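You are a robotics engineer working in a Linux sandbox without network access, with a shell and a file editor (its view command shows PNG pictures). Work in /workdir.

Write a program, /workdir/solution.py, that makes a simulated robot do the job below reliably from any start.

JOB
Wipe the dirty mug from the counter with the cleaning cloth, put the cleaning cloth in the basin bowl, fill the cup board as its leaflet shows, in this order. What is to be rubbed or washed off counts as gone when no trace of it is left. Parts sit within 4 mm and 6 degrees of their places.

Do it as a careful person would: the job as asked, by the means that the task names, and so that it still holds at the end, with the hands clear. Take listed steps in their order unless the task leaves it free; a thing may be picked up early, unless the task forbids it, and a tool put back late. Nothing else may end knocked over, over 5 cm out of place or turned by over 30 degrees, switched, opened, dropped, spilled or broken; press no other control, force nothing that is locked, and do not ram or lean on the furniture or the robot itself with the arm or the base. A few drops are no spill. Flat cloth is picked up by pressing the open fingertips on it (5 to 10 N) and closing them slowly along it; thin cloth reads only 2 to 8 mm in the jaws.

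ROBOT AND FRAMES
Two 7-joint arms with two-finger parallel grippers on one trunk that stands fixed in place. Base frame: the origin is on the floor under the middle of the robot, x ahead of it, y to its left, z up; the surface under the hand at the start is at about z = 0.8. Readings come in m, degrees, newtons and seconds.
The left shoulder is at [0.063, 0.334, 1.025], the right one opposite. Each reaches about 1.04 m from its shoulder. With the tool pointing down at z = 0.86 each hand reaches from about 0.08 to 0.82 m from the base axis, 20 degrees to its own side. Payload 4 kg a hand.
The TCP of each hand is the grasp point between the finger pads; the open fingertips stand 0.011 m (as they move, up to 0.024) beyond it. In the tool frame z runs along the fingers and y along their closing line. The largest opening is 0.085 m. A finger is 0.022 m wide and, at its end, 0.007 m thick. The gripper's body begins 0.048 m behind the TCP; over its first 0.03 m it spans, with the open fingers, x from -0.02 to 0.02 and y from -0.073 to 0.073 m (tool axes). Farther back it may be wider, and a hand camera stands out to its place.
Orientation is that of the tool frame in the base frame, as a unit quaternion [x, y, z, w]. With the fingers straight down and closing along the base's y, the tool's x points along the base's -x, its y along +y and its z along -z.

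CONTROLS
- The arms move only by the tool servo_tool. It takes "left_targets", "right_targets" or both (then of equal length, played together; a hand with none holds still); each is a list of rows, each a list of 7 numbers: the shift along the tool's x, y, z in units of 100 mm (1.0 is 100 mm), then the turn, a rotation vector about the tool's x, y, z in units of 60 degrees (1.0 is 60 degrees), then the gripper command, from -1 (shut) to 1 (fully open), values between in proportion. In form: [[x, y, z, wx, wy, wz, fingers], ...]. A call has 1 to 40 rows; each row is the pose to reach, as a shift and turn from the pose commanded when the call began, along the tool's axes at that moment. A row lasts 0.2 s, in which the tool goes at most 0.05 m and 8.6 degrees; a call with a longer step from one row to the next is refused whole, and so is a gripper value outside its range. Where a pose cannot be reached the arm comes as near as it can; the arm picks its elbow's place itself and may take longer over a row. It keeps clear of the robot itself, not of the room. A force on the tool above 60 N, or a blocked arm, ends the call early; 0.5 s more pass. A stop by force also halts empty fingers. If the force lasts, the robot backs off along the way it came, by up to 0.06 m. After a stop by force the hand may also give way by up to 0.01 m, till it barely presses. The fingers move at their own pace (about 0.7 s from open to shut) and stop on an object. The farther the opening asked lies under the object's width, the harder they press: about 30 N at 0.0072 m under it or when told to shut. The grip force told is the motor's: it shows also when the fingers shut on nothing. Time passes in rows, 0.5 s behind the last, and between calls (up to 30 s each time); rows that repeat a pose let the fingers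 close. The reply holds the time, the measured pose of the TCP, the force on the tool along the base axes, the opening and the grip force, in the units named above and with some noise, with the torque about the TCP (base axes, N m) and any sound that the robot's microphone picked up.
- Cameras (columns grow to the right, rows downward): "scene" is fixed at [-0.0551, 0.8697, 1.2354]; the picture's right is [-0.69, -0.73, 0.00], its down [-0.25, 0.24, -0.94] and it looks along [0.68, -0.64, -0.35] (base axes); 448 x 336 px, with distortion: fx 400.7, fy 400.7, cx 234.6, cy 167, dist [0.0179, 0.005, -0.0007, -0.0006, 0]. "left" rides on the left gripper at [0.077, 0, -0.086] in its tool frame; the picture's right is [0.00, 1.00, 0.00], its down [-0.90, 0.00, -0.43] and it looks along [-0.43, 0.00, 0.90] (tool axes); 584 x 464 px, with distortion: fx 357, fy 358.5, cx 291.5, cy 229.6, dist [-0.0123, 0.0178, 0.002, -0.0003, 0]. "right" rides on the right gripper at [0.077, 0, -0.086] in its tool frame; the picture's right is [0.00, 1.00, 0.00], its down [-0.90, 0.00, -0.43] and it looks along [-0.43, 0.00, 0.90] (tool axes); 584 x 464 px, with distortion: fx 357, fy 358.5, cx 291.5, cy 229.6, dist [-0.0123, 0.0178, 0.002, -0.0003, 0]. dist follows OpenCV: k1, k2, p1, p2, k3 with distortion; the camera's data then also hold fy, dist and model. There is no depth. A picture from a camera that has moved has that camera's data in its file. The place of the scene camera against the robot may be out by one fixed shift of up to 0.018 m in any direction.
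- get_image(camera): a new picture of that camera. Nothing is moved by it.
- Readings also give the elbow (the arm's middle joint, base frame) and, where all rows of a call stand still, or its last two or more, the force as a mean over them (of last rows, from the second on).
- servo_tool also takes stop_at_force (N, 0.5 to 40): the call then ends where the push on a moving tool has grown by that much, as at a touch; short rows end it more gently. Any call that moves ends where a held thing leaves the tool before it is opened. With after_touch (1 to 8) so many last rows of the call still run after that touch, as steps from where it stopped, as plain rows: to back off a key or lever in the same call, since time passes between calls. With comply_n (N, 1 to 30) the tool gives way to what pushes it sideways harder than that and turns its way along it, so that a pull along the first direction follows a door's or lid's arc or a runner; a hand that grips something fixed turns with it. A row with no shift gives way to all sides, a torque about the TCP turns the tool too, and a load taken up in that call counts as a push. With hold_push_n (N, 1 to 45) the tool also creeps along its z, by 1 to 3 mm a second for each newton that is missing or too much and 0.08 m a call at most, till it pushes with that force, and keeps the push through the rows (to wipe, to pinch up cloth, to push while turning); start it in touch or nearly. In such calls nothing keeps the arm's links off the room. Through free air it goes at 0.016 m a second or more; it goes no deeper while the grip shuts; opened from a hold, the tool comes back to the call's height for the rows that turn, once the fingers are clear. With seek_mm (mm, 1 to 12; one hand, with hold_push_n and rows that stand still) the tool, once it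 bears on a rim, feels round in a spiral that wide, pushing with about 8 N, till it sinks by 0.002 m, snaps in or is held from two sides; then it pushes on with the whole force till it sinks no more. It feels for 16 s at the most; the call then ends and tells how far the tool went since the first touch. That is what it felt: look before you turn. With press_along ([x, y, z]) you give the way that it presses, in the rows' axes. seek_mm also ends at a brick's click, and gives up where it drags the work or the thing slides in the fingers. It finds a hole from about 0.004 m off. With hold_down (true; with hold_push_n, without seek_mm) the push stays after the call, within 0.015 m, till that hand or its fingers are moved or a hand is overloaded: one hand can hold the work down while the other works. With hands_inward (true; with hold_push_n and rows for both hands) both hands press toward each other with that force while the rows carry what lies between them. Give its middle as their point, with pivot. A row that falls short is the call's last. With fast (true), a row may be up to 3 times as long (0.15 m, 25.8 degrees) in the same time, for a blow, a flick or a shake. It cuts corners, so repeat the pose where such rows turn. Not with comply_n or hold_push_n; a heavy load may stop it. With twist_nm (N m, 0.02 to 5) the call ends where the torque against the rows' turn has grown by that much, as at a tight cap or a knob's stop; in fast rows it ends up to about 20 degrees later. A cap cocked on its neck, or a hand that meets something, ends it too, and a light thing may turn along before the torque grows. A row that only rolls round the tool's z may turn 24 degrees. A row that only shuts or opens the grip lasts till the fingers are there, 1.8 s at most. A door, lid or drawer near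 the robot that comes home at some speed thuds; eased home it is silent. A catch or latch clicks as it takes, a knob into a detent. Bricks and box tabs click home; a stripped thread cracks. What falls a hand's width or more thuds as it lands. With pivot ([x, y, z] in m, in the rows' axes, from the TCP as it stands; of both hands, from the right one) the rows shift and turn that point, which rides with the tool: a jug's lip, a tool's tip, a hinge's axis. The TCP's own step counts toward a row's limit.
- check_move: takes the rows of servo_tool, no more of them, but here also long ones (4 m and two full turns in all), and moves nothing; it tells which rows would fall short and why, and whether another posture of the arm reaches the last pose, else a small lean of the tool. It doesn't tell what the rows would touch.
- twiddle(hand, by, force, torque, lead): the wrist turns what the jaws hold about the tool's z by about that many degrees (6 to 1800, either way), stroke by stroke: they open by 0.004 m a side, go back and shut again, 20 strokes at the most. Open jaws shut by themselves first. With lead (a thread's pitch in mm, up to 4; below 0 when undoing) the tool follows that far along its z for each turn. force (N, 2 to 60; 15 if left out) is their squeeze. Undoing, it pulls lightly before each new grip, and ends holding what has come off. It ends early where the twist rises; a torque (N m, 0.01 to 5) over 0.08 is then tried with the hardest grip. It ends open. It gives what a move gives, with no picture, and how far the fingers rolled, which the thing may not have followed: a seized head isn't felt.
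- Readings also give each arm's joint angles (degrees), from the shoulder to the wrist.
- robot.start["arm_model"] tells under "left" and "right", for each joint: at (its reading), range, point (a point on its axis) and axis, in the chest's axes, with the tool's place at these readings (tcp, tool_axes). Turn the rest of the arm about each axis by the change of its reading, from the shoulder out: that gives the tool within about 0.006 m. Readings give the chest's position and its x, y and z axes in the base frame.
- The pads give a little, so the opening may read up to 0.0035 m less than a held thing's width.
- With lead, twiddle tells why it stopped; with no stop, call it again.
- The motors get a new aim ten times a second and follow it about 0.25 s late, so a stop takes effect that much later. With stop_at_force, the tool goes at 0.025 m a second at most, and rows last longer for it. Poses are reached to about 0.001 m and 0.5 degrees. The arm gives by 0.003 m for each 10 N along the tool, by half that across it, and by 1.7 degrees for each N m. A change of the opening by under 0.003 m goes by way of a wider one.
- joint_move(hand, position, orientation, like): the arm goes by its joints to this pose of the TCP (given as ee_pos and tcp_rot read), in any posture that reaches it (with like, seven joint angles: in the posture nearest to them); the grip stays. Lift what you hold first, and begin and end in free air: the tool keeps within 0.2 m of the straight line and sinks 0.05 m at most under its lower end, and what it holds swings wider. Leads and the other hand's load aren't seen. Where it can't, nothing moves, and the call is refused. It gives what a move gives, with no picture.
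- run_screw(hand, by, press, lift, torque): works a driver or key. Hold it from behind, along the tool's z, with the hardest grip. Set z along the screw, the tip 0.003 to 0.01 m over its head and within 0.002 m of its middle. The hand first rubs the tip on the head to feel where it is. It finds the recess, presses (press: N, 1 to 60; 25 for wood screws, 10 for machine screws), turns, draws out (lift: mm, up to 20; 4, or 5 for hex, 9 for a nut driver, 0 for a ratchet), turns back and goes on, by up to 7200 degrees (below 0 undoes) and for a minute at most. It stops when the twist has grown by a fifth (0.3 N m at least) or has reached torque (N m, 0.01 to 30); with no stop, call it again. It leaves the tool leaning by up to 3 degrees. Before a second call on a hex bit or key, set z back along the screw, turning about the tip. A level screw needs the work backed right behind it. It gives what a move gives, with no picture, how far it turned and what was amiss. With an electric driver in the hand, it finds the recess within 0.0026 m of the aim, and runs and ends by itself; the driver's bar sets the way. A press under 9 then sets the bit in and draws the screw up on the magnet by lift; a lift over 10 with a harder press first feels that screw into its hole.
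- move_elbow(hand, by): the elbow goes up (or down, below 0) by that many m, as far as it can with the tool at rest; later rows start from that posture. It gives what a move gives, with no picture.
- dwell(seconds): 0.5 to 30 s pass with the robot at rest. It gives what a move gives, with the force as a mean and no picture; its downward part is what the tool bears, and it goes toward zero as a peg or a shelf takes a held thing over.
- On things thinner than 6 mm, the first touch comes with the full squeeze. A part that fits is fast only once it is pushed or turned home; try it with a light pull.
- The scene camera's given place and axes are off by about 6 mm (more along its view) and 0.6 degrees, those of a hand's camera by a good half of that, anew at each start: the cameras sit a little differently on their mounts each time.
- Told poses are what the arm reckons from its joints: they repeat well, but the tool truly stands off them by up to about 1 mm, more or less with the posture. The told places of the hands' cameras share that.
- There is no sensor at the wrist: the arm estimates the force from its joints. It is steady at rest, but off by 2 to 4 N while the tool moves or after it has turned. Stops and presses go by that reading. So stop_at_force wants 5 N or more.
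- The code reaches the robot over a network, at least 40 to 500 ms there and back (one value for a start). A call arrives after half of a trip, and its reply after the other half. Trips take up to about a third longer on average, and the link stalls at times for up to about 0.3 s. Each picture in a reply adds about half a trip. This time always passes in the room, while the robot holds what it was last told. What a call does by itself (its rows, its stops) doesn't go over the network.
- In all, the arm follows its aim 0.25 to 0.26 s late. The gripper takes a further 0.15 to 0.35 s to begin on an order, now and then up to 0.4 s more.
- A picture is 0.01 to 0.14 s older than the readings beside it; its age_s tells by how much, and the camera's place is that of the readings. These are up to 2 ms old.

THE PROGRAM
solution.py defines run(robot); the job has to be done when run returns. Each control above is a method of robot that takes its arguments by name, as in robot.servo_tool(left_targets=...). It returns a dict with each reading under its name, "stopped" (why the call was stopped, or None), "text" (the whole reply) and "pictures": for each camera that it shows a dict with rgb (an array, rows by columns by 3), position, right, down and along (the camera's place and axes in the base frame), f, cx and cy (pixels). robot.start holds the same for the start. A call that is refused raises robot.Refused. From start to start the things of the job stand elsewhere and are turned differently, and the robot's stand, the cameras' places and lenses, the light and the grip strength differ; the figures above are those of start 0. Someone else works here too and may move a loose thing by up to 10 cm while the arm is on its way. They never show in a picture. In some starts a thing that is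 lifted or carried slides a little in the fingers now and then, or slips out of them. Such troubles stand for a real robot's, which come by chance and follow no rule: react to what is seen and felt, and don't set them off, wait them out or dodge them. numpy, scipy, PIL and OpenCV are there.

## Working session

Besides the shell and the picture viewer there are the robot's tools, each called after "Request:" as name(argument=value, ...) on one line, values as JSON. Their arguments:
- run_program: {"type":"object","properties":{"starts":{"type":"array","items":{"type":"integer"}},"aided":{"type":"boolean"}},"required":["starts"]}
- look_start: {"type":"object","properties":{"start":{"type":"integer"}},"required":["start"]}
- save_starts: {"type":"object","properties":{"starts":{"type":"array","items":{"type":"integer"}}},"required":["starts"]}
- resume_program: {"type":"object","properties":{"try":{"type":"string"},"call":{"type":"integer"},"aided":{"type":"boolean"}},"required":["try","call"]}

Start 0 reads:
t: 0.0
left_ee_pos: [0.3701, 0.0704, 1.1449]
left_tcp_rot: [0.0, 1.0, 0.0, 0.0]
left_wrist_force: [0.0, 0.0, 0.0]
left_ft_torque: [0.0, 0.0, 0.0]
left_finger_gap: 0.0852
left_grip_force: 0.1
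left_joint angles: [36.1, 12.6, -5.0, 74.1, 1.1, 93.4, 139.1]
left_elbow: [0.1369, 0.2808, 1.436]
right_ee_pos: [0.3693, -0.275, 1.1708]
right_tcp_rot: [0.001, 1.0, 0.001, 0.001]
right_wrist_force: [0.0, 0.0, 0.0]
right_ft_torque: [0.0, 0.0, 0.0]
right_finger_gap: 0.0852
right_grip_force: 0.1
right_joint angles: [116.1, -25.8, 69.9, 85.1, 24.8, 102.9, 137.7]
right_elbow: [0.1471, -0.485, 1.4061]
chest position: [-0.0001, -0.0001, 1.0249]
chest axes: [[1.0, -0.0002, 0.0], [0.0002, 1.0, 0.0], [0.0, 0.0, 1.0]]
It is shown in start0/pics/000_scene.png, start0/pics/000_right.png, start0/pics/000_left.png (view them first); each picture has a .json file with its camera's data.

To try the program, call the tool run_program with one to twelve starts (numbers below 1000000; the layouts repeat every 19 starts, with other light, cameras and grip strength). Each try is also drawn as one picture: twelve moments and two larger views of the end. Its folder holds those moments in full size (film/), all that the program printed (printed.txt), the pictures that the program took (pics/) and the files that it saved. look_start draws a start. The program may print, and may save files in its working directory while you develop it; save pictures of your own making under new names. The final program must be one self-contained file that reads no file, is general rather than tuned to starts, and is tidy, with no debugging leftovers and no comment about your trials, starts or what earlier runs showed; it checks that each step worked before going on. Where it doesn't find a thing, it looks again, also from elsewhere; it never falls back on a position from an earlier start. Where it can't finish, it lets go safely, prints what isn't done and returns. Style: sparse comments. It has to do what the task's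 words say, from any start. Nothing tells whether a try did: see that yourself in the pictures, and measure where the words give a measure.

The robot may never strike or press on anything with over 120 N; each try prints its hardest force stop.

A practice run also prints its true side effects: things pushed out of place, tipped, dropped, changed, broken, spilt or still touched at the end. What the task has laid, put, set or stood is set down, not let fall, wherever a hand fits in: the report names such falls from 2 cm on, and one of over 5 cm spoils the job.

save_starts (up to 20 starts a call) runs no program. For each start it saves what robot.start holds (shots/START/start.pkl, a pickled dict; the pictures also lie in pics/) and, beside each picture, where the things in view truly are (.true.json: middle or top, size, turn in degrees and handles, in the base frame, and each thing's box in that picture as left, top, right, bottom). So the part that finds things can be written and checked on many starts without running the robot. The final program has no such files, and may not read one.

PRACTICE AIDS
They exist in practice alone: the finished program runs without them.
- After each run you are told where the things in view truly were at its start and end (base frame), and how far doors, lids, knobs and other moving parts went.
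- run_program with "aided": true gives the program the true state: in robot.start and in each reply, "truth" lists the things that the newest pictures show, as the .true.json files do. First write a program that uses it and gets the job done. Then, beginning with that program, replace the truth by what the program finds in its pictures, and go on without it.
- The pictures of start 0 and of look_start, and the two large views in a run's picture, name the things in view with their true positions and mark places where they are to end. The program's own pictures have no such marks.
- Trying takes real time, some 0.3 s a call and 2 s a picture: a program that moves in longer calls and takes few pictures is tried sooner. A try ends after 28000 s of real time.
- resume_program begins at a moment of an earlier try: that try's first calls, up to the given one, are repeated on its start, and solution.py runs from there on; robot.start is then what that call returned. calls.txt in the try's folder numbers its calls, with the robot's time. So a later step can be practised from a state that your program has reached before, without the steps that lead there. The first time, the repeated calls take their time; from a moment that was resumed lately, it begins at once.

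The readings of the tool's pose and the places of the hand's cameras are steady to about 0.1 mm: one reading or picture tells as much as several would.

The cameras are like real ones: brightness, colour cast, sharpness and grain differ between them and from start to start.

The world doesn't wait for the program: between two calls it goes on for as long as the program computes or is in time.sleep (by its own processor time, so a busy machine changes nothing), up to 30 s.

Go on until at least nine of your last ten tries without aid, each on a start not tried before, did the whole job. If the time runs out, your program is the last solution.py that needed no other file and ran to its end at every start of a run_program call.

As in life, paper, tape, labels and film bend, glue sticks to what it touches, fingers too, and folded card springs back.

```bash
cd /workdir; ls -laR . | head -50; cat start0/pics/*.json; nproc; python3 -c "import cv2, scipy, numpy; print(cv2.__version__, scipy.__version__, numpy.__version__)"; pip list 2>/dev/null
```

```text
.:
total 16
drwxr-xr-x  4 agent agent 4096 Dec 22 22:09 .
drwxr-xr-x 22 root  root  4096 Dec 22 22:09 ..
drwxr-xr-x  2 agent agent 4096 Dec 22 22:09 pics
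drwxr-xr-x  3 agent agent 4096 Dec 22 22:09 start0

./pics:
total 8
drwxr-xr-x 2 agent agent 4096 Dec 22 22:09 .
drwxr-xr-x 4 agent agent 4096 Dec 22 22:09 ..

./start0:
total 12
drwxr-xr-x 3 agent agent 4096 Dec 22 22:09 .
drwxr-xr-x 4 agent agent 4096 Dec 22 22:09 ..
drwxr-xr-x 2 agent agent 4096 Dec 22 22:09 pics

./start0/pics:
total 924
drwxr-xr-x 2 agent agent   4096 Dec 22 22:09 .
drwxr-xr-x 3 agent agent   4096 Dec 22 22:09 ..
-rw-r--r-- 1 agent agent    271 Jan  1  1970 000_left.json
-rw-r--r-- 1 agent agent 381002 Jan  1  1970 000_left.png
-rw-r--r-- 1 agent agent    273 Jan  1  1970 000_right.json
-rw-r--r-- 1 agent agent 324831 Jan  1  1970 000_right.png
-rw-r--r-- 1 agent agent    278 Jan  1  1970 000_scene.json
-rw-r--r-- 1 agent agent 211183 Jan  1  1970 000_scene.png
{"position": [0.2936, 0.0702, 1.2302], "right": [0.0007, 1.0, 0.0015], "down": [0.902, -0.0013, 0.4318], "along": [0.4318, 0.0011, -0.902], "f": 357.0, "cx": 291.5, "cy": 229.6, "fy": 358.5, "dist": [-0.0123, 0.0178, 0.002, -0.0003, 0], "model": "radial", "age_s": 0.106}{"position": [0.292, -0.2745, 1.2573], "right": [0.0016, 1.0, 0.0023], "down": [0.9012, -0.0024, 0.4333], "along": [0.4333, 0.0014, -0.9012], "f": 357.0, "cx": 291.5, "cy": 229.6, "fy": 358.5, "dist": [-0.0123, 0.0178, 0.002, -0.0003, 0], "model": "radial", "age_s": 0.127}{"position": [-0.0551, 0.8697, 1.2354], "right": [-0.6859, -0.7277, 0.0], "down": [-0.2545, 0.2398, -0.9369], "along": [0.6818, -0.6426, -0.3497], "f": 400.7, "cx": 234.6, "cy": 167.0, "fy": 400.7, "dist": [0.0179, 0.005, -0.0007, -0.0006, 0], "model": "radial", "age_s": 0.109}2
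4.12.0 1.16.1 2.3.5
```

View /workdir/start0/pics/000_scene.png

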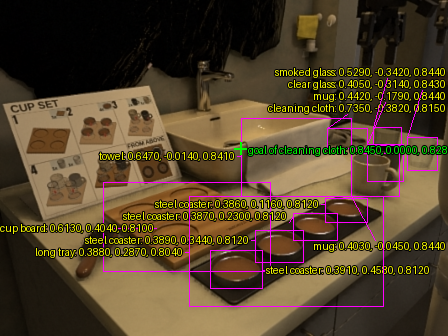

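View /workdir/start0/pics/000_right.png

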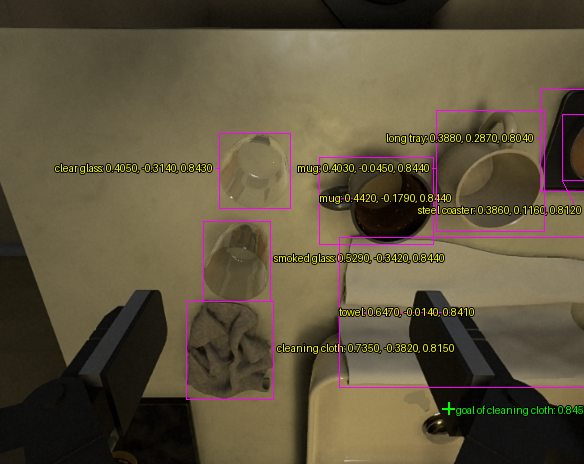

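View /workdir/start0/pics/000_left.png

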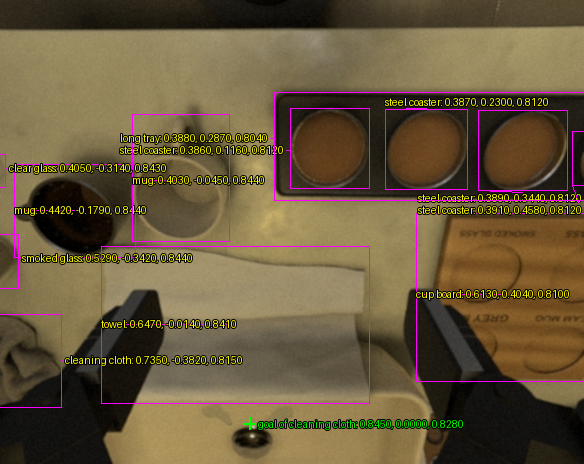

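Request:
save_starts(starts=[0,1,2,3,4,5,6,7,8,9,10,11,12,13,14,15,16,17,18,19])

```text
shots/0: start.pkl, pics/000_scene.true.json, pics/000_right.true.json, pics/000_left.true.json
shots/1: start.pkl, pics/000_scene.true.json, pics/000_right.true.json, pics/000_left.true.json
shots/2: start.pkl, pics/000_scene.true.json, pics/000_right.true.json, pics/000_left.true.json
shots/3: start.pkl, pics/000_scene.true.json, pics/000_right.true.json, pics/000_left.true.json
shots/4: start.pkl, pics/000_scene.true.json, pics/000_right.true.json, pics/000_left.true.json
shots/5: start.pkl, pics/000_scene.true.json, pics/000_right.true.json, pics/000_left.true.json
shots/6: start.pkl, pics/000_scene.true.json, pics/000_right.true.json, pics/000_left.true.json
shots/7: start.pkl, pics/000_scene.true.json, pics/000_right.true.json, pics/000_left.true.json
shots/8: start.pkl, pics/000_scene.true.json, pics/000_right.true.json, pics/000_left.true.json
shots/9: start.pkl, pics/000_scene.true.json, pics/000_right.true.json, pics/000_left.true.json
shots/10: start.pkl, pics/000_scene.true.json, pics/000_right.true.json, pics/000_left.true.json
shots/11: start.pkl, pics/000_scene.true.json, pics/000_right.true.json, pics/000_left.true.json
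shots/12: start.pkl, pics/000_scene.true.json, pics/000_right.true.json, pics/000_left.true.json
shots/13: start.pkl, pics/000_scene.true.json, pics/000_right.true.json, pics/000_left.true.json
shots/14: start.pkl, pics/000_scene.true.json, pics/000_right.true.json, pics/000_left.true.json
shots/15: start.pkl, pics/000_scene.true.json, pics/000_right.true.json, pics/000_left.true.json
shots/16: start.pkl, pics/000_scene.true.json, pics/000_right.true.json, pics/000_left.true.json
shots/17: start.pkl, pics/000_scene.true.json, pics/000_right.true.json, pics/000_left.true.json
shots/18: start.pkl, pics/000_scene.true.json, pics/000_right.true.json, pics/000_left.true.json
shots/19: start.pkl, pics/000_scene.true.json, pics/000_right.true.json, pics/000_left.true.json
```

Request:
look_start(start=1)

```text
t: 0.0
left_ee_pos: [0.3589, 0.1112, 1.1808]
left_tcp_rot: [0.0, 1.0, 0.0, -0.001]
left_wrist_force: [0.0, 0.0, 0.0]
left_ft_torque: [0.0, 0.0, 0.0]
left_finger_gap: 0.0852
left_grip_force: 0.0
left_joint angles: [29.4, 8.6, -8.1, 72.5, 1.2, 99.1, 142.7]
left_elbow: [0.116, 0.304, 1.4412]
right_ee_pos: [0.4223, -0.3422, 1.1395]
right_tcp_rot: [0.0, 1.0, 0.0, 0.0]
right_wrist_force: [0.0, 0.0, 0.0]
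right_ft_torque: [0.0, 0.0, 0.0]
right_finger_gap: 0.0852
right_grip_force: 0.1
right_joint angles: [61.7, 21.8, 93.9, 84.0, -21.9, 96.9, -150.3]
right_elbow: [0.148, -0.1929, 1.4129]
chest position: [-0.0001, 0.0, 1.0247]
chest axes: [[1.0, 0.0, 0.0], [0.0, 1.0, 0.0], [0.0, 0.0, 1.0]]
pictures: runs/002_start1/pics/000_scene.png, runs/002_start1/pics/000_right.png, runs/002_start1/pics/000_left.png
```

```bash
cd /workdir; ls shots/0 shots/0/pics; cat shots/0/pics/000_scene.true.json; echo; python3 -c "
import pickle
d=pickle.load(open('shots/0/start.pkl','rb'))
for k,v in d.items():
    if k=='pictures':
        for c,p in v.items(): print(c,{a:(b if a!='rgb' else b.shape) for a,b in p.items()})
    else: print(k,repr(v))
"
python3 -c "
from PIL import Image
for part in range(2):
    W=Image.new('RGB',(448*4,336*3))
    for i in range(12):
        s=part*12+i
        if s>19: break
        W.paste(Image.open(f'shots/{s}/pics/000_scene.png'),((i%4)*448,(i//4)*336))
    W.save(f'/tmp/m{part}.png')
"
```

```text
shots/0:
pics
start.pkl

shots/0/pics:
000_left.json
000_left.png
000_left.true.json
000_right.json
000_right.png
000_right.true.json
000_scene.json
000_scene.png
000_scene.true.json
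{"time_s": 0.0, "things": [{"name": "cleaning cloth", "centre": [0.735, -0.382, 0.815], "corners": [[0.808, -0.314, 0.817], [0.649, -0.338, 0.804], [0.633, -0.407, 0.813], [0.808, -0.451, 0.805]], "top_z": 0.843, "own_corners": [[0.678, -0.374, 0.822], [0.762, -0.396, 0.834], [0.795, -0.313, 0.804], [0.715, -0.307, 0.813]], "lies_open": 0.41, "box": [327, 128, 367, 148]}, {"name": "mug", "centre": [0.442, -0.179, 0.844], "size": [0.128, 0.09, 0.087], "yaw": -88.0, "tilt": 0, "foot_top_z": [0.8, 0.887], "box": [367, 144, 403, 181]}, {"name": "basin bowl", "top": [0.845, 0.0, 0.828], "size": [0.36, 0.15], "yaw": -90.0}, {"name": "cup board", "centre": [0.613, 0.404, 0.81], "size": [0.26, 0.28, 0.02], "yaw": -90.0, "tilt": 0, "foot_top_z": [0.8, 0.82], "box": [103, 182, 270, 271]}, {"name": "steel coaster", "centre": [0.386, 0.116, 0.812], "size": [0.092, 0.092, 0.017], "yaw": -1.0, "tilt": 0, "foot_top_z": [0.804, 0.821], "box": [325, 198, 367, 222]}, {"name": "mug", "centre": [0.403, -0.045, 0.844], "size": [0.13, 0.092, 0.088], "yaw": 177.0, "tilt": 0, "foot_top_z": [0.8, 0.888], "box": [351, 153, 399, 196]}, {"name": "steel coaster", "centre": [0.387, 0.23, 0.812], "size": [0.092, 0.092, 0.017], "yaw": -1.0, "tilt": 0, "foot_top_z": [0.804, 0.821], "box": [293, 213, 337, 240]}, {"name": "steel coaster", "centre": [0.389, 0.344, 0.812], "size": [0.092, 0.092, 0.017], "yaw": -1.0, "tilt": 0, "foot_top_z": [0.804, 0.821], "box": [255, 230, 303, 262]}, {"name": "clear glass", "centre": [0.405, -0.314, 0.843], "size": [0.076, 0.074, 0.085], "yaw": 171.0, "tilt": 0, "foot_top_z": [0.8, 0.885], "box": [407, 137, 437, 170]}, {"name": "steel coaster", "centre": [0.391, 0.458, 0.812], "size": [0.092, 0.092, 0.017], "yaw": -1.0, "tilt": 0, "foot_top_z": [0.804, 0.821], "box": [210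, 250, 262, 288]}, {"name": "smoked glass", "centre": [0.529, -0.342, 0.844], "size": [0.08, 0.078, 0.087], "yaw": 130.0, "tilt": 0, "foot_top_z": [0.8, 0.887], "box": [373, 127, 401, 145]}, {"name": "long tray", "centre": [0.388, 0.287, 0.804], "size": [0.47, 0.125, 0.008], "yaw": -91.0, "tilt": 0, "foot_top_z": [0.8, 0.808], "box": [189, 196, 383, 306]}, {"name": "towel", "centre": [0.647, -0.014, 0.841], "corners": [[0.756, 0.169, 0.832], [0.559, 0.173, 0.809], [0.519, -0.188, 0.809], [0.756, -0.195, 0.834]], "top_z": 0.927, "own_corners": [[0.559, 0.173, 0.809], [0.519, -0.188, 0.809], [0.756, -0.195, 0.834], [0.756, 0.169, 0.832]], "lies_open": 0.45, "box": [241, 118, 351, 196]}]}
stopped None
text 't: 0.0\nleft_ee_pos: [0.3701, 0.0704, 1.1449]\nleft_tcp_rot: [0.0, 1.0, 0.0, 0.0]\nleft_wrist_force: [0.0, 0.0, 0.0]\nleft_ft_torque: [0.0, 0.0, 0.0]\nleft_finger_gap: 0.0852\nleft_grip_force: 0.1\nleft_joint angles: [36.1, 12.6, -5.0, 74.1, 1.1, 93.4, 139.1]\nleft_elbow: [0.1369, 0.2808, 1.436]\nright_ee_pos: [0.3693, -0.275, 1.1708]\nright_tcp_rot: [0.001, 1.0, 0.001, 0.001]\nright_wrist_force: [0.0, 0.0, 0.0]\nright_ft_torque: [0.0, 0.0, 0.0]\nright_finger_gap: 0.0852\nright_grip_force: 0.1\nright_joint angles: [116.1, -25.8, 69.9, 85.1, 24.8, 102.9, 137.7]\nright_elbow: [0.1471, -0.485, 1.4061]\nchest position: [-0.0001, -0.0001, 1.0249]\nchest axes: [[1.0, -0.0002, 0.0], [0.0002, 1.0, 0.0], [0.0, 0.0, 1.0]]'
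t 0.0
left_ee_pos [0.3701, 0.0704, 1.1449]
left_tcp_rot [0.0, 1.0, 0.0, 0.0]
left_wrist_force [0.0, 0.0, 0.0]
left_ft_torque [0.0, 0.0, 0.0]
left_finger_gap 0.0852
left_grip_force 0.1
left_joint angles [36.1, 12.6, -5.0, 74.1, 1.1, 93.4, 139.1]
left_elbow [0.1369, 0.2808, 1.436]
right_ee_pos [0.3693, -0.275, 1.1708]
right_tcp_rot [0.001, 1.0, 0.001, 0.001]
right_wrist_force [0.0, 0.0, 0.0]
right_ft_torque [0.0, 0.0, 0.0]
right_finger_gap 0.0852
right_grip_force 0.1
right_joint angles [116.1, -25.8, 69.9, 85.1, 24.8, 102.9, 137.7]
right_elbow [0.1471, -0.485, 1.4061]
chest position [-0.0001, -0.0001, 1.0249]
chest axes [[1.0, -0.0002, 0.0], [0.0002, 1.0, 0.0], [0.0, 0.0, 1.0]]
scene {'position': array([-0.0551,  0.8697,  1.2354]), 'right': array([-0.6859, -0.7277,  0.    ]), 'down': array([-0.2545,  0.2398, -0.9369]), 'along': array([ 0.6818, -0.6426, -0.3497]), 'f': 400.7, 'cx': 234.6, 'cy': 167.0, 'fy': 400.7, 'dist': array([ 0.0179,  0.005 , -0.0007, -0.0006,  0.    ]), 'model': 'radial', 'age_s': 0.109, 'rgb': (336, 448, 3)}
right {'position': array([ 0.292 , -0.2745,  1.2573]), 'right': array([0.0016, 1.    , 0.0023]), 'down': array([ 0.9012, -0.0024,  0.4333]), 'along': array([ 0.4333,  0.0014, -0.9012]), 'f': 357.0, 'cx': 291.5, 'cy': 229.6, 'fy': 358.5, 'dist': array([-0.0123,  0.0178,  0.002 , -0.0003,  0.    ]), 'model': 'radial', 'age_s': 0.127, 'rgb': (464, 584, 3)}
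left {'position': array([0.2936, 0.0702, 1.2302]), 'right': array([7.0e-04, 1.0e+00, 1.5e-03]), 'down': array([ 0.902 , -0.0013,  0.4318]), 'along': array([ 0.4318,  0.0011, -0.902 ]), 'f': 357.0, 'cx': 291.5, 'cy': 229.6, 'fy': 358.5, 'dist': array([-0.0123,  0.0178,  0.002 , -0.0003,  0.    ]), 'model': 'radial', 'age_s': 0.106, 'rgb': (464, 584, 3)}
arm_model {'left': {'at': [36.1, 12.59, -4.96, 74.05, 1.14, 93.4, 139.14], 'range': [[-175.0, 175.0], [-126.0, 126.0], [-175.0, 175.0], [2.0, 145.0], [-175.0, 175.0], [-117.0, 117.0], [-175.0, 175.0]], 'point': [[0.06, 0.33, -0.1284], [0.0632, 0.3343, 0.0], [0.104, 0.3125, 0.2053], [0.1369, 0.2806, 0.4108], [0.29, 0.1397, 0.4233], [0.3698, 0.0703, 0.4295], [0.3698, 0.0703, 0.2621]], 'axis': [[0.0, 0.0, -1.0], [0.5892, 0.808, 0.0], [0.1761, -0.1284, 0.976], [0.6551, 0.7553, -0.0188], [0.7548, -0.6533, 0.0594], [0.6544, 0.7562, 0.0009], [0.0007, 0.0006, -1.0]], 'slides': [False, False, False, False, False, False, False], 'tcp': [0.3699, 0.0704, 0.12], 'tool_axes': [[-1.0, 0.0002, -0.0007], [0.0002, 1.0, 0.0006], [0.0007, 0.0006, -1.0]]}, 'right': {'at': [116.1, -25.75, 69.9, 85.06, 24.81, 102.93, 137.69], 'range': [[-175.0, 175.0], [-126.0, 126.0], [-175.0, 175.0], [2.0, 145.0], [-175.0, 175.0], [-117.0, 117.0], [-175.0, 175.0]], 'point': [[0.06, -0.33, -0.1284], [0.0648, -0.3276, 0.0], [0.1108, -0.4069, 0.1895], [0.1466, -0.4851, 0.3816], [0.2926, -0.3447, 0.4314], [0.3688, -0.2752, 0.4553], [0.3691, -0.2749, 0.2879]], 'axis': [[0.0, 0.0, 1.0], [-0.898, -0.44, 0.0], [-0.1911, 0.3901, -0.9007], [-0.6808, 0.6083, 0.408], [-0.7209, -0.655, -0.2264], [-0.6723, 0.7403, -0.0008], [-0.0025, -0.0012, 1.0]], 'slides': [False, False, False, False, False, False, False], 'tcp': [0.3695, -0.2747, 0.1458], 'tool_axes': [[-1.0, 0.0011, -0.0025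], [0.0011, 1.0, 0.0012], [0.0025, 0.0012, -1.0]]}}
```

View /tmp/m0.png

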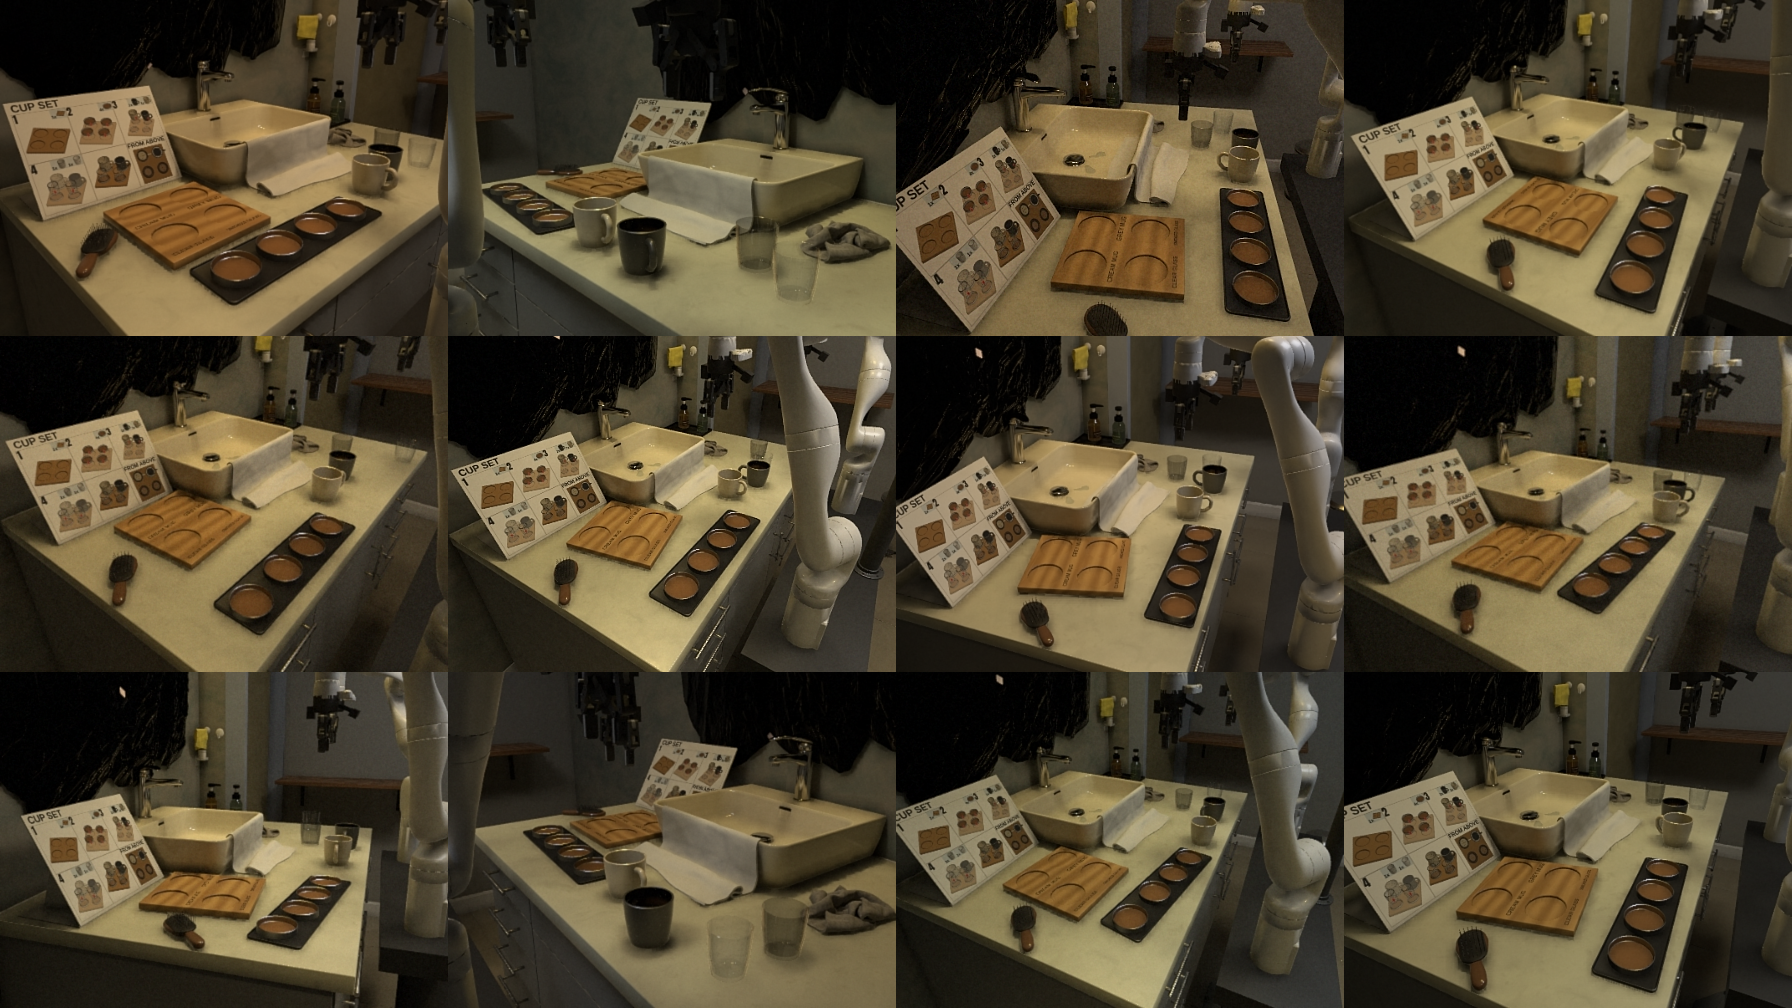

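View /tmp/m1.png

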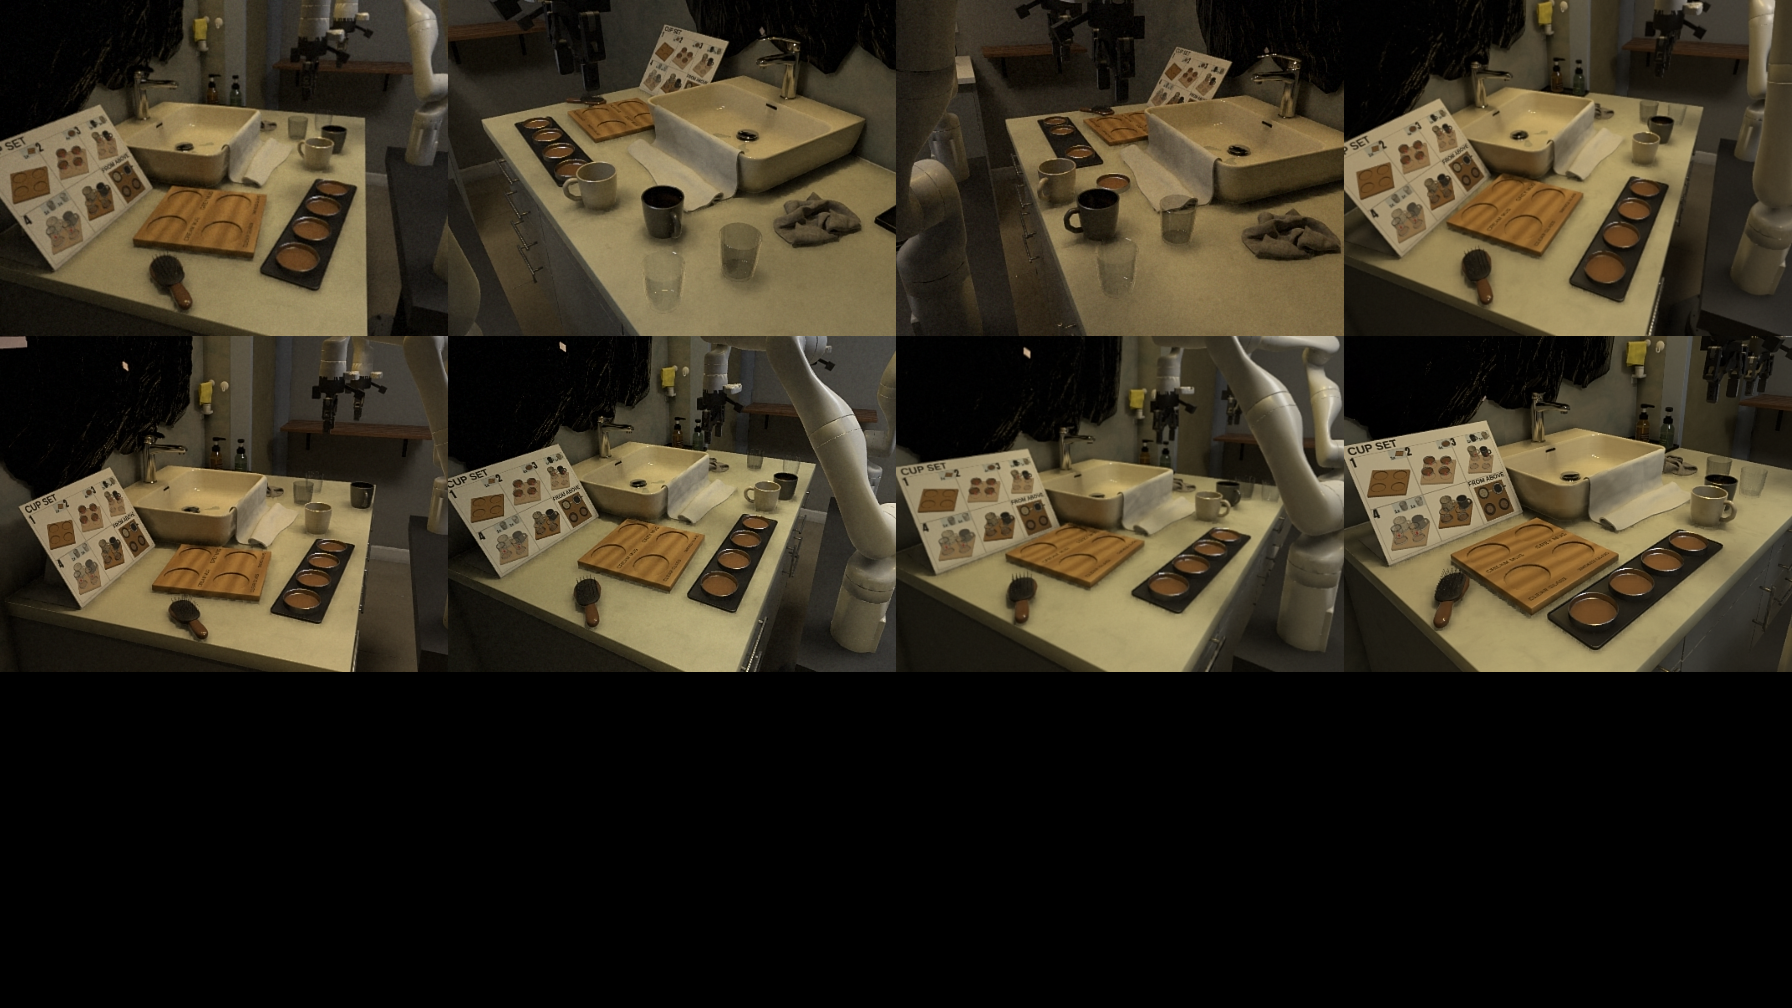

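```bash
cd /workdir; cat > /tmp/tab.py <<'E'
import json,glob,pickle
rows={}
for s in range(20):
    seen=set()
    for f in glob.glob(f'shots/{s}/pics/*.true.json'):
        for t in json.load(open(f))['things']:
            c=t.get('centre',t.get('top'))
            k=(t['name'],tuple(c))
            if k in seen: continue
            seen.add(k)
            n=t['name']
            if n=='mug': n+=str(t['size'])
            rows.setdefault(n,[]).append((s,c,t.get('size'),t.get('yaw'),t.get('top_z'),t.get('handles')))
for n,r in rows.items():
    print(n, set(str(x[2]) for x in r))
    if n=='steel coaster':
        for s in range(20): print('  ',s,sorted([tuple(x[1]) for x in r if x[0]==s],key=lambda c:c[1]))
    else:
        print('; '.join(f"{x[0]}:{x[1][0]:.3f},{x[1][1]:.3f},{x[1][2]:.3f} {x[3] if x[3] is not None else x[4]}" for x in r))
E
python3 /tmp/tab.py
python3 -c "
from PIL import Image
W=Image.new('RGB',(584*3,464*3))
for i,s in enumerate([1,2,3,4,5,6,8,14,16]):
    W.paste(Image.open(f'shots/{s}/pics/000_right.png'),((i%3)*584,(i//3)*464))
W.save(f'/tmp/m0.png')
"
```

```text
cleaning cloth {'None'}
0:0.735,-0.382,0.815 0.843; 1:0.835,-0.382,0.815 0.843; 2:0.735,-0.482,0.815 0.843; 3:0.685,-0.332,0.815 0.843; 4:0.785,-0.482,0.815 0.843; 5:0.735,-0.432,0.815 0.843; 6:0.785,-0.482,0.815 0.843; 7:0.785,-0.332,0.815 0.843; 8:0.685,-0.332,0.815 0.843; 9:0.785,-0.482,0.815 0.843; 10:0.735,-0.432,0.815 0.843; 11:0.735,-0.332,0.815 0.843; 12:0.735,-0.382,0.815 0.843; 13:0.785,-0.332,0.815 0.843; 14:0.735,-0.382,0.815 0.843; 15:0.735,-0.382,0.815 0.843; 16:0.785,-0.382,0.815 0.843; 17:0.735,-0.432,0.815 0.843; 18:0.685,-0.382,0.815 0.843; 19:0.735,-0.382,0.815 0.843
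mug[0.128, 0.09, 0.087] {'[0.128, 0.09, 0.087]'}
0:0.442,-0.179,0.844 -88.0; 1:0.451,-0.193,0.844 -113.0; 2:0.338,-0.308,0.844 -88.0; 3:0.375,-0.209,0.844 12.0; 4:0.503,-0.315,0.844 -96.0; 5:0.412,-0.222,0.844 17.0; 6:0.439,-0.354,0.844 12.0; 7:0.425,-0.170,0.844 -179.0; 8:0.298,-0.202,0.844 88.0; 9:0.408,-0.304,0.844 83.0; 10:0.364,-0.291,0.844 60.0; 11:0.409,-0.174,0.844 -103.0; 12:0.371,-0.206,0.844 -117.0; 13:0.490,-0.169,0.844 -99.0; 14:0.347,-0.206,0.844 -172.0; 15:0.403,-0.228,0.844 -40.0; 16:0.352,-0.321,0.844 107.0; 17:0.331,-0.258,0.844 -95.0; 18:0.386,-0.253,0.844 142.0; 19:0.442,-0.179,0.844 -88.0
basin bowl {'[0.36, 0.15]'}
0:0.845,0.000,0.828 -90.0; 1:0.945,0.000,0.828 -90.0; 2:0.845,-0.100,0.828 -90.0; 3:0.795,0.050,0.828 -90.0; 4:0.895,-0.100,0.828 -90.0; 5:0.845,-0.050,0.828 -90.0; 6:0.895,-0.100,0.828 -90.0; 7:0.895,0.050,0.828 -90.0; 8:0.795,0.050,0.828 -90.0; 9:0.895,-0.100,0.828 -90.0; 10:0.845,-0.050,0.828 -90.0; 11:0.845,0.050,0.828 -90.0; 12:0.845,0.000,0.828 -90.0; 13:0.895,0.050,0.828 -90.0; 14:0.845,0.000,0.828 -90.0; 15:0.845,0.000,0.828 -90.0; 16:0.895,0.000,0.828 -90.0; 17:0.845,-0.050,0.828 -90.0; 18:0.795,0.000,0.828 -90.0; 19:0.845,0.000,0.828 -90.0
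cup board {'[0.26, 0.28, 0.02]'}
0:0.613,0.404,0.810 -90.0; 1:0.756,0.372,0.810 -86.0; 2:0.650,0.279,0.810 -87.0; 3:0.587,0.433,0.810 93.0; 4:0.720,0.269,0.810 -87.0; 5:0.626,0.309,0.810 -78.0; 6:0.690,0.261,0.810 -75.0; 7:0.720,0.417,0.810 -84.0; 8:0.614,0.427,0.810 -85.0; 9:0.711,0.274,0.810 -91.0; 10:0.650,0.346,0.810 -94.0; 11:0.639,0.423,0.810 -79.0; 12:0.647,0.382,0.810 -83.0; 13:0.699,0.442,0.810 -93.0; 14:0.682,0.381,0.810 -87.0; 15:0.666,0.379,0.810 -91.0; 16:0.701,0.370,0.810 -83.0; 17:0.620,0.325,0.810 -87.0; 18:0.624,0.373,0.810 -89.0; 19:0.613,0.404,0.810 -90.0
steel coaster {'[0.092, 0.092, 0.017]'}
   0 [(0.386, 0.116, 0.812), (0.387, 0.23, 0.812), (0.389, 0.344, 0.812), (0.391, 0.458, 0.812)]
   1 [(0.461, 0.173, 0.812), (0.472, 0.286, 0.812), (0.484, 0.399, 0.812), (0.495, 0.513, 0.812)]
   2 [(0.359, 0.014, 0.812), (0.36, 0.128, 0.812), (0.36, 0.242, 0.812), (0.36, 0.356, 0.812)]
   3 [(0.352, 0.225, 0.812), (0.328, 0.345, 0.812), (0.317, 0.458, 0.812), (0.306, 0.572, 0.812)]
   4 [(0.398, 0.042, 0.812), (0.4, 0.156, 0.812), (0.402, 0.27, 0.812), (0.401, 0.397, 0.812)]
   5 [(0.346, 0.08, 0.812), (0.348, 0.194, 0.812), (0.35, 0.308, 0.812), (0.352, 0.422, 0.812)]
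   6 [(0.397, -0.002, 0.812), (0.395, 0.112, 0.812), (0.392, 0.226, 0.812), (0.376, 0.35, 0.812)]
   7 [(0.431, 0.124, 0.812), (0.443, 0.238, 0.812), (0.454, 0.351, 0.812), (0.466, 0.464, 0.812)]
   8 [(0.32, 0.248, 0.812), (0.338, 0.361, 0.812), (0.356, 0.474, 0.812), (0.387, 0.586, 0.812)]
   9 [(0.468, 0.029, 0.812), (0.474, 0.143, 0.812), (0.481, 0.257, 0.812), (0.487, 0.37, 0.812)]
   10 [(0.349, 0.073, 0.812), (0.366, 0.185, 0.812), (0.384, 0.298, 0.812), (0.401, 0.423, 0.812)]
   11 [(0.366, 0.189, 0.812), (0.36, 0.303, 0.812), (0.355, 0.416, 0.812), (0.349, 0.53, 0.812)]
   12 [(0.353, 0.14, 0.812), (0.369, 0.252, 0.812), (0.385, 0.365, 0.812), (0.401, 0.478, 0.812)]
   13 [(0.423, 0.189, 0.812), (0.431, 0.307, 0.812), (0.442, 0.428, 0.812), (0.448, 0.542, 0.812)]
   14 [(0.468, -0.017, 0.808), (0.436, 0.201, 0.812), (0.432, 0.416, 0.812), (0.433, 0.53, 0.812)]
   15 [(0.364, 0.154, 0.812), (0.368, 0.268, 0.812), (0.372, 0.381, 0.812), (0.377, 0.495, 0.812)]
   16 [(0.414, 0.12, 0.812), (0.424, 0.233, 0.812), (0.434, 0.347, 0.812), (0.444, 0.46, 0.812)]
   17 [(0.369, 0.04, 0.812), (0.369, 0.154, 0.812), (0.369, 0.268, 0.812), (0.369, 0.382, 0.812)]
   18 [(0.304, 0.072, 0.812), (0.312, 0.186, 0.812), (0.32, 0.3, 0.812), (0.328, 0.413, 0.812)]
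   19 [(0.386, 0.116, 0.812), (0.387, 0.23, 0.812), (0.389, 0.344, 0.812), (0.391, 0.458, 0.812)]
mug[0.13, 0.092, 0.088] {'[0.13, 0.092, 0.088]'}
0:0.403,-0.045,0.844 177.0; 1:0.464,-0.024,0.844 -102.0; 2:0.371,-0.139,0.844 -11.0; 3:0.390,-0.007,0.844 -128.0; 4:0.477,-0.145,0.844 -114.0; 5:0.440,-0.086,0.844 169.0; 6:0.448,-0.143,0.844 -175.0; 7:0.414,-0.022,0.844 -169.0; 8:0.311,0.020,0.844 92.0; 9:0.472,-0.146,0.844 -89.0; 10:0.345,-0.099,0.844 -90.0; 11:0.391,-0.018,0.844 -21.0; 12:0.432,-0.041,0.844 -25.0; 13:0.407,0.028,0.844 164.0; 14:0.306,-0.030,0.844 -137.0; 15:0.411,-0.059,0.844 -95.0; 16:0.480,-0.046,0.844 -97.0; 17:0.392,-0.110,0.844 13.0; 18:0.395,-0.074,0.844 176.0; 19:0.403,-0.045,0.844 177.0
clear glass {'[0.076, 0.074, 0.085]'}
0:0.405,-0.314,0.843 171.0; 1:0.569,-0.436,0.843 90.0; 2:0.405,-0.474,0.843 64.0; 3:0.325,-0.410,0.843 -85.0; 4:0.364,-0.584,0.843 132.0; 5:0.414,-0.345,0.843 -76.0; 6:0.454,-0.480,0.843 -47.0; 7:0.414,-0.361,0.843 -162.0; 8:0.467,-0.464,0.843 -106.0; 9:0.454,-0.485,0.843 -26.0; 10:0.397,-0.515,0.843 42.0; 11:0.357,-0.345,0.843 67.0; 12:0.434,-0.404,0.843 -55.0; 13:0.381,-0.323,0.843 47.0; 14:0.341,-0.379,0.843 141.0; 15:0.357,-0.395,0.843 0.0; 16:0.560,-0.449,0.843 137.0; 17:0.349,-0.483,0.843 -74.0; 18:0.262,-0.397,0.843 -87.0; 19:0.405,-0.314,0.843 171.0
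smoked glass {'[0.08, 0.078, 0.087]'}
0:0.529,-0.342,0.844 130.0; 1:0.619,-0.319,0.844 9.0; 2:0.484,-0.343,0.844 -103.0; 3:0.439,-0.417,0.844 35.0; 4:0.579,-0.476,0.844 67.0; 5:0.483,-0.472,0.844 31.0; 6:0.579,-0.412,0.844 -72.0; 7:0.521,-0.278,0.844 -6.0; 8:0.434,-0.227,0.844 -101.0; 9:0.573,-0.496,0.844 -172.0; 10:0.507,-0.364,0.844 -87.0; 11:0.529,-0.340,0.844 -43.0; 12:0.523,-0.278,0.844 175.0; 13:0.539,-0.342,0.844 24.0; 14:0.513,-0.289,0.844 -87.0; 15:0.473,-0.382,0.844 -25.0; 16:0.579,-0.288,0.844 -178.0; 17:0.523,-0.512,0.844 -32.0; 18:0.367,-0.394,0.844 3.0; 19:0.529,-0.342,0.844 130.0
long tray {'[0.47, 0.125, 0.008]'}
0:0.388,0.287,0.804 -91.0; 2:0.360,0.185,0.804 -90.0; 4:0.401,0.214,0.804 -91.0; 5:0.349,0.251,0.804 -91.0; 6:0.393,0.169,0.804 -89.0; 7:0.449,0.294,0.804 -96.0; 9:0.477,0.200,0.804 -93.0; 10:0.375,0.242,0.804 -99.0; 12:0.377,0.309,0.804 -98.0; 13:0.439,0.371,0.804 -93.0; 15:0.370,0.325,0.804 -92.0; 16:0.429,0.290,0.804 -95.0; 17:0.369,0.211,0.804 -90.0; 18:0.316,0.243,0.804 -94.0; 19:0.388,0.287,0.804 -91.0
towel {'None'}
0:0.647,-0.014,0.841 0.927; 2:0.647,-0.114,0.841 0.927; 3:0.597,0.036,0.841 0.927; 4:0.697,-0.114,0.841 0.927; 5:0.647,-0.064,0.841 0.927; 6:0.697,-0.114,0.841 0.927; 8:0.597,0.036,0.841 0.927; 9:0.697,-0.114,0.841 0.927; 10:0.647,-0.064,0.841 0.927; 11:0.647,0.036,0.841 0.927; 12:0.647,-0.014,0.841 0.927; 13:0.697,0.036,0.841 0.927; 14:0.647,-0.014,0.841 0.927; 15:0.647,-0.014,0.841 0.927; 16:0.697,-0.014,0.841 0.927; 17:0.647,-0.064,0.841 0.927; 18:0.597,-0.014,0.841 0.927; 19:0.647,-0.014,0.841 0.927
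pop-up plug {'None'}
2:0.890,-0.100,0.839 None; 17:0.890,-0.050,0.839 None; 18:0.840,0.000,0.839 None
tap lever {'None'}
18:0.965,0.017,1.103 None
top right vanity drawer {'None'}
18:0.450,-0.454,0.678 None
```

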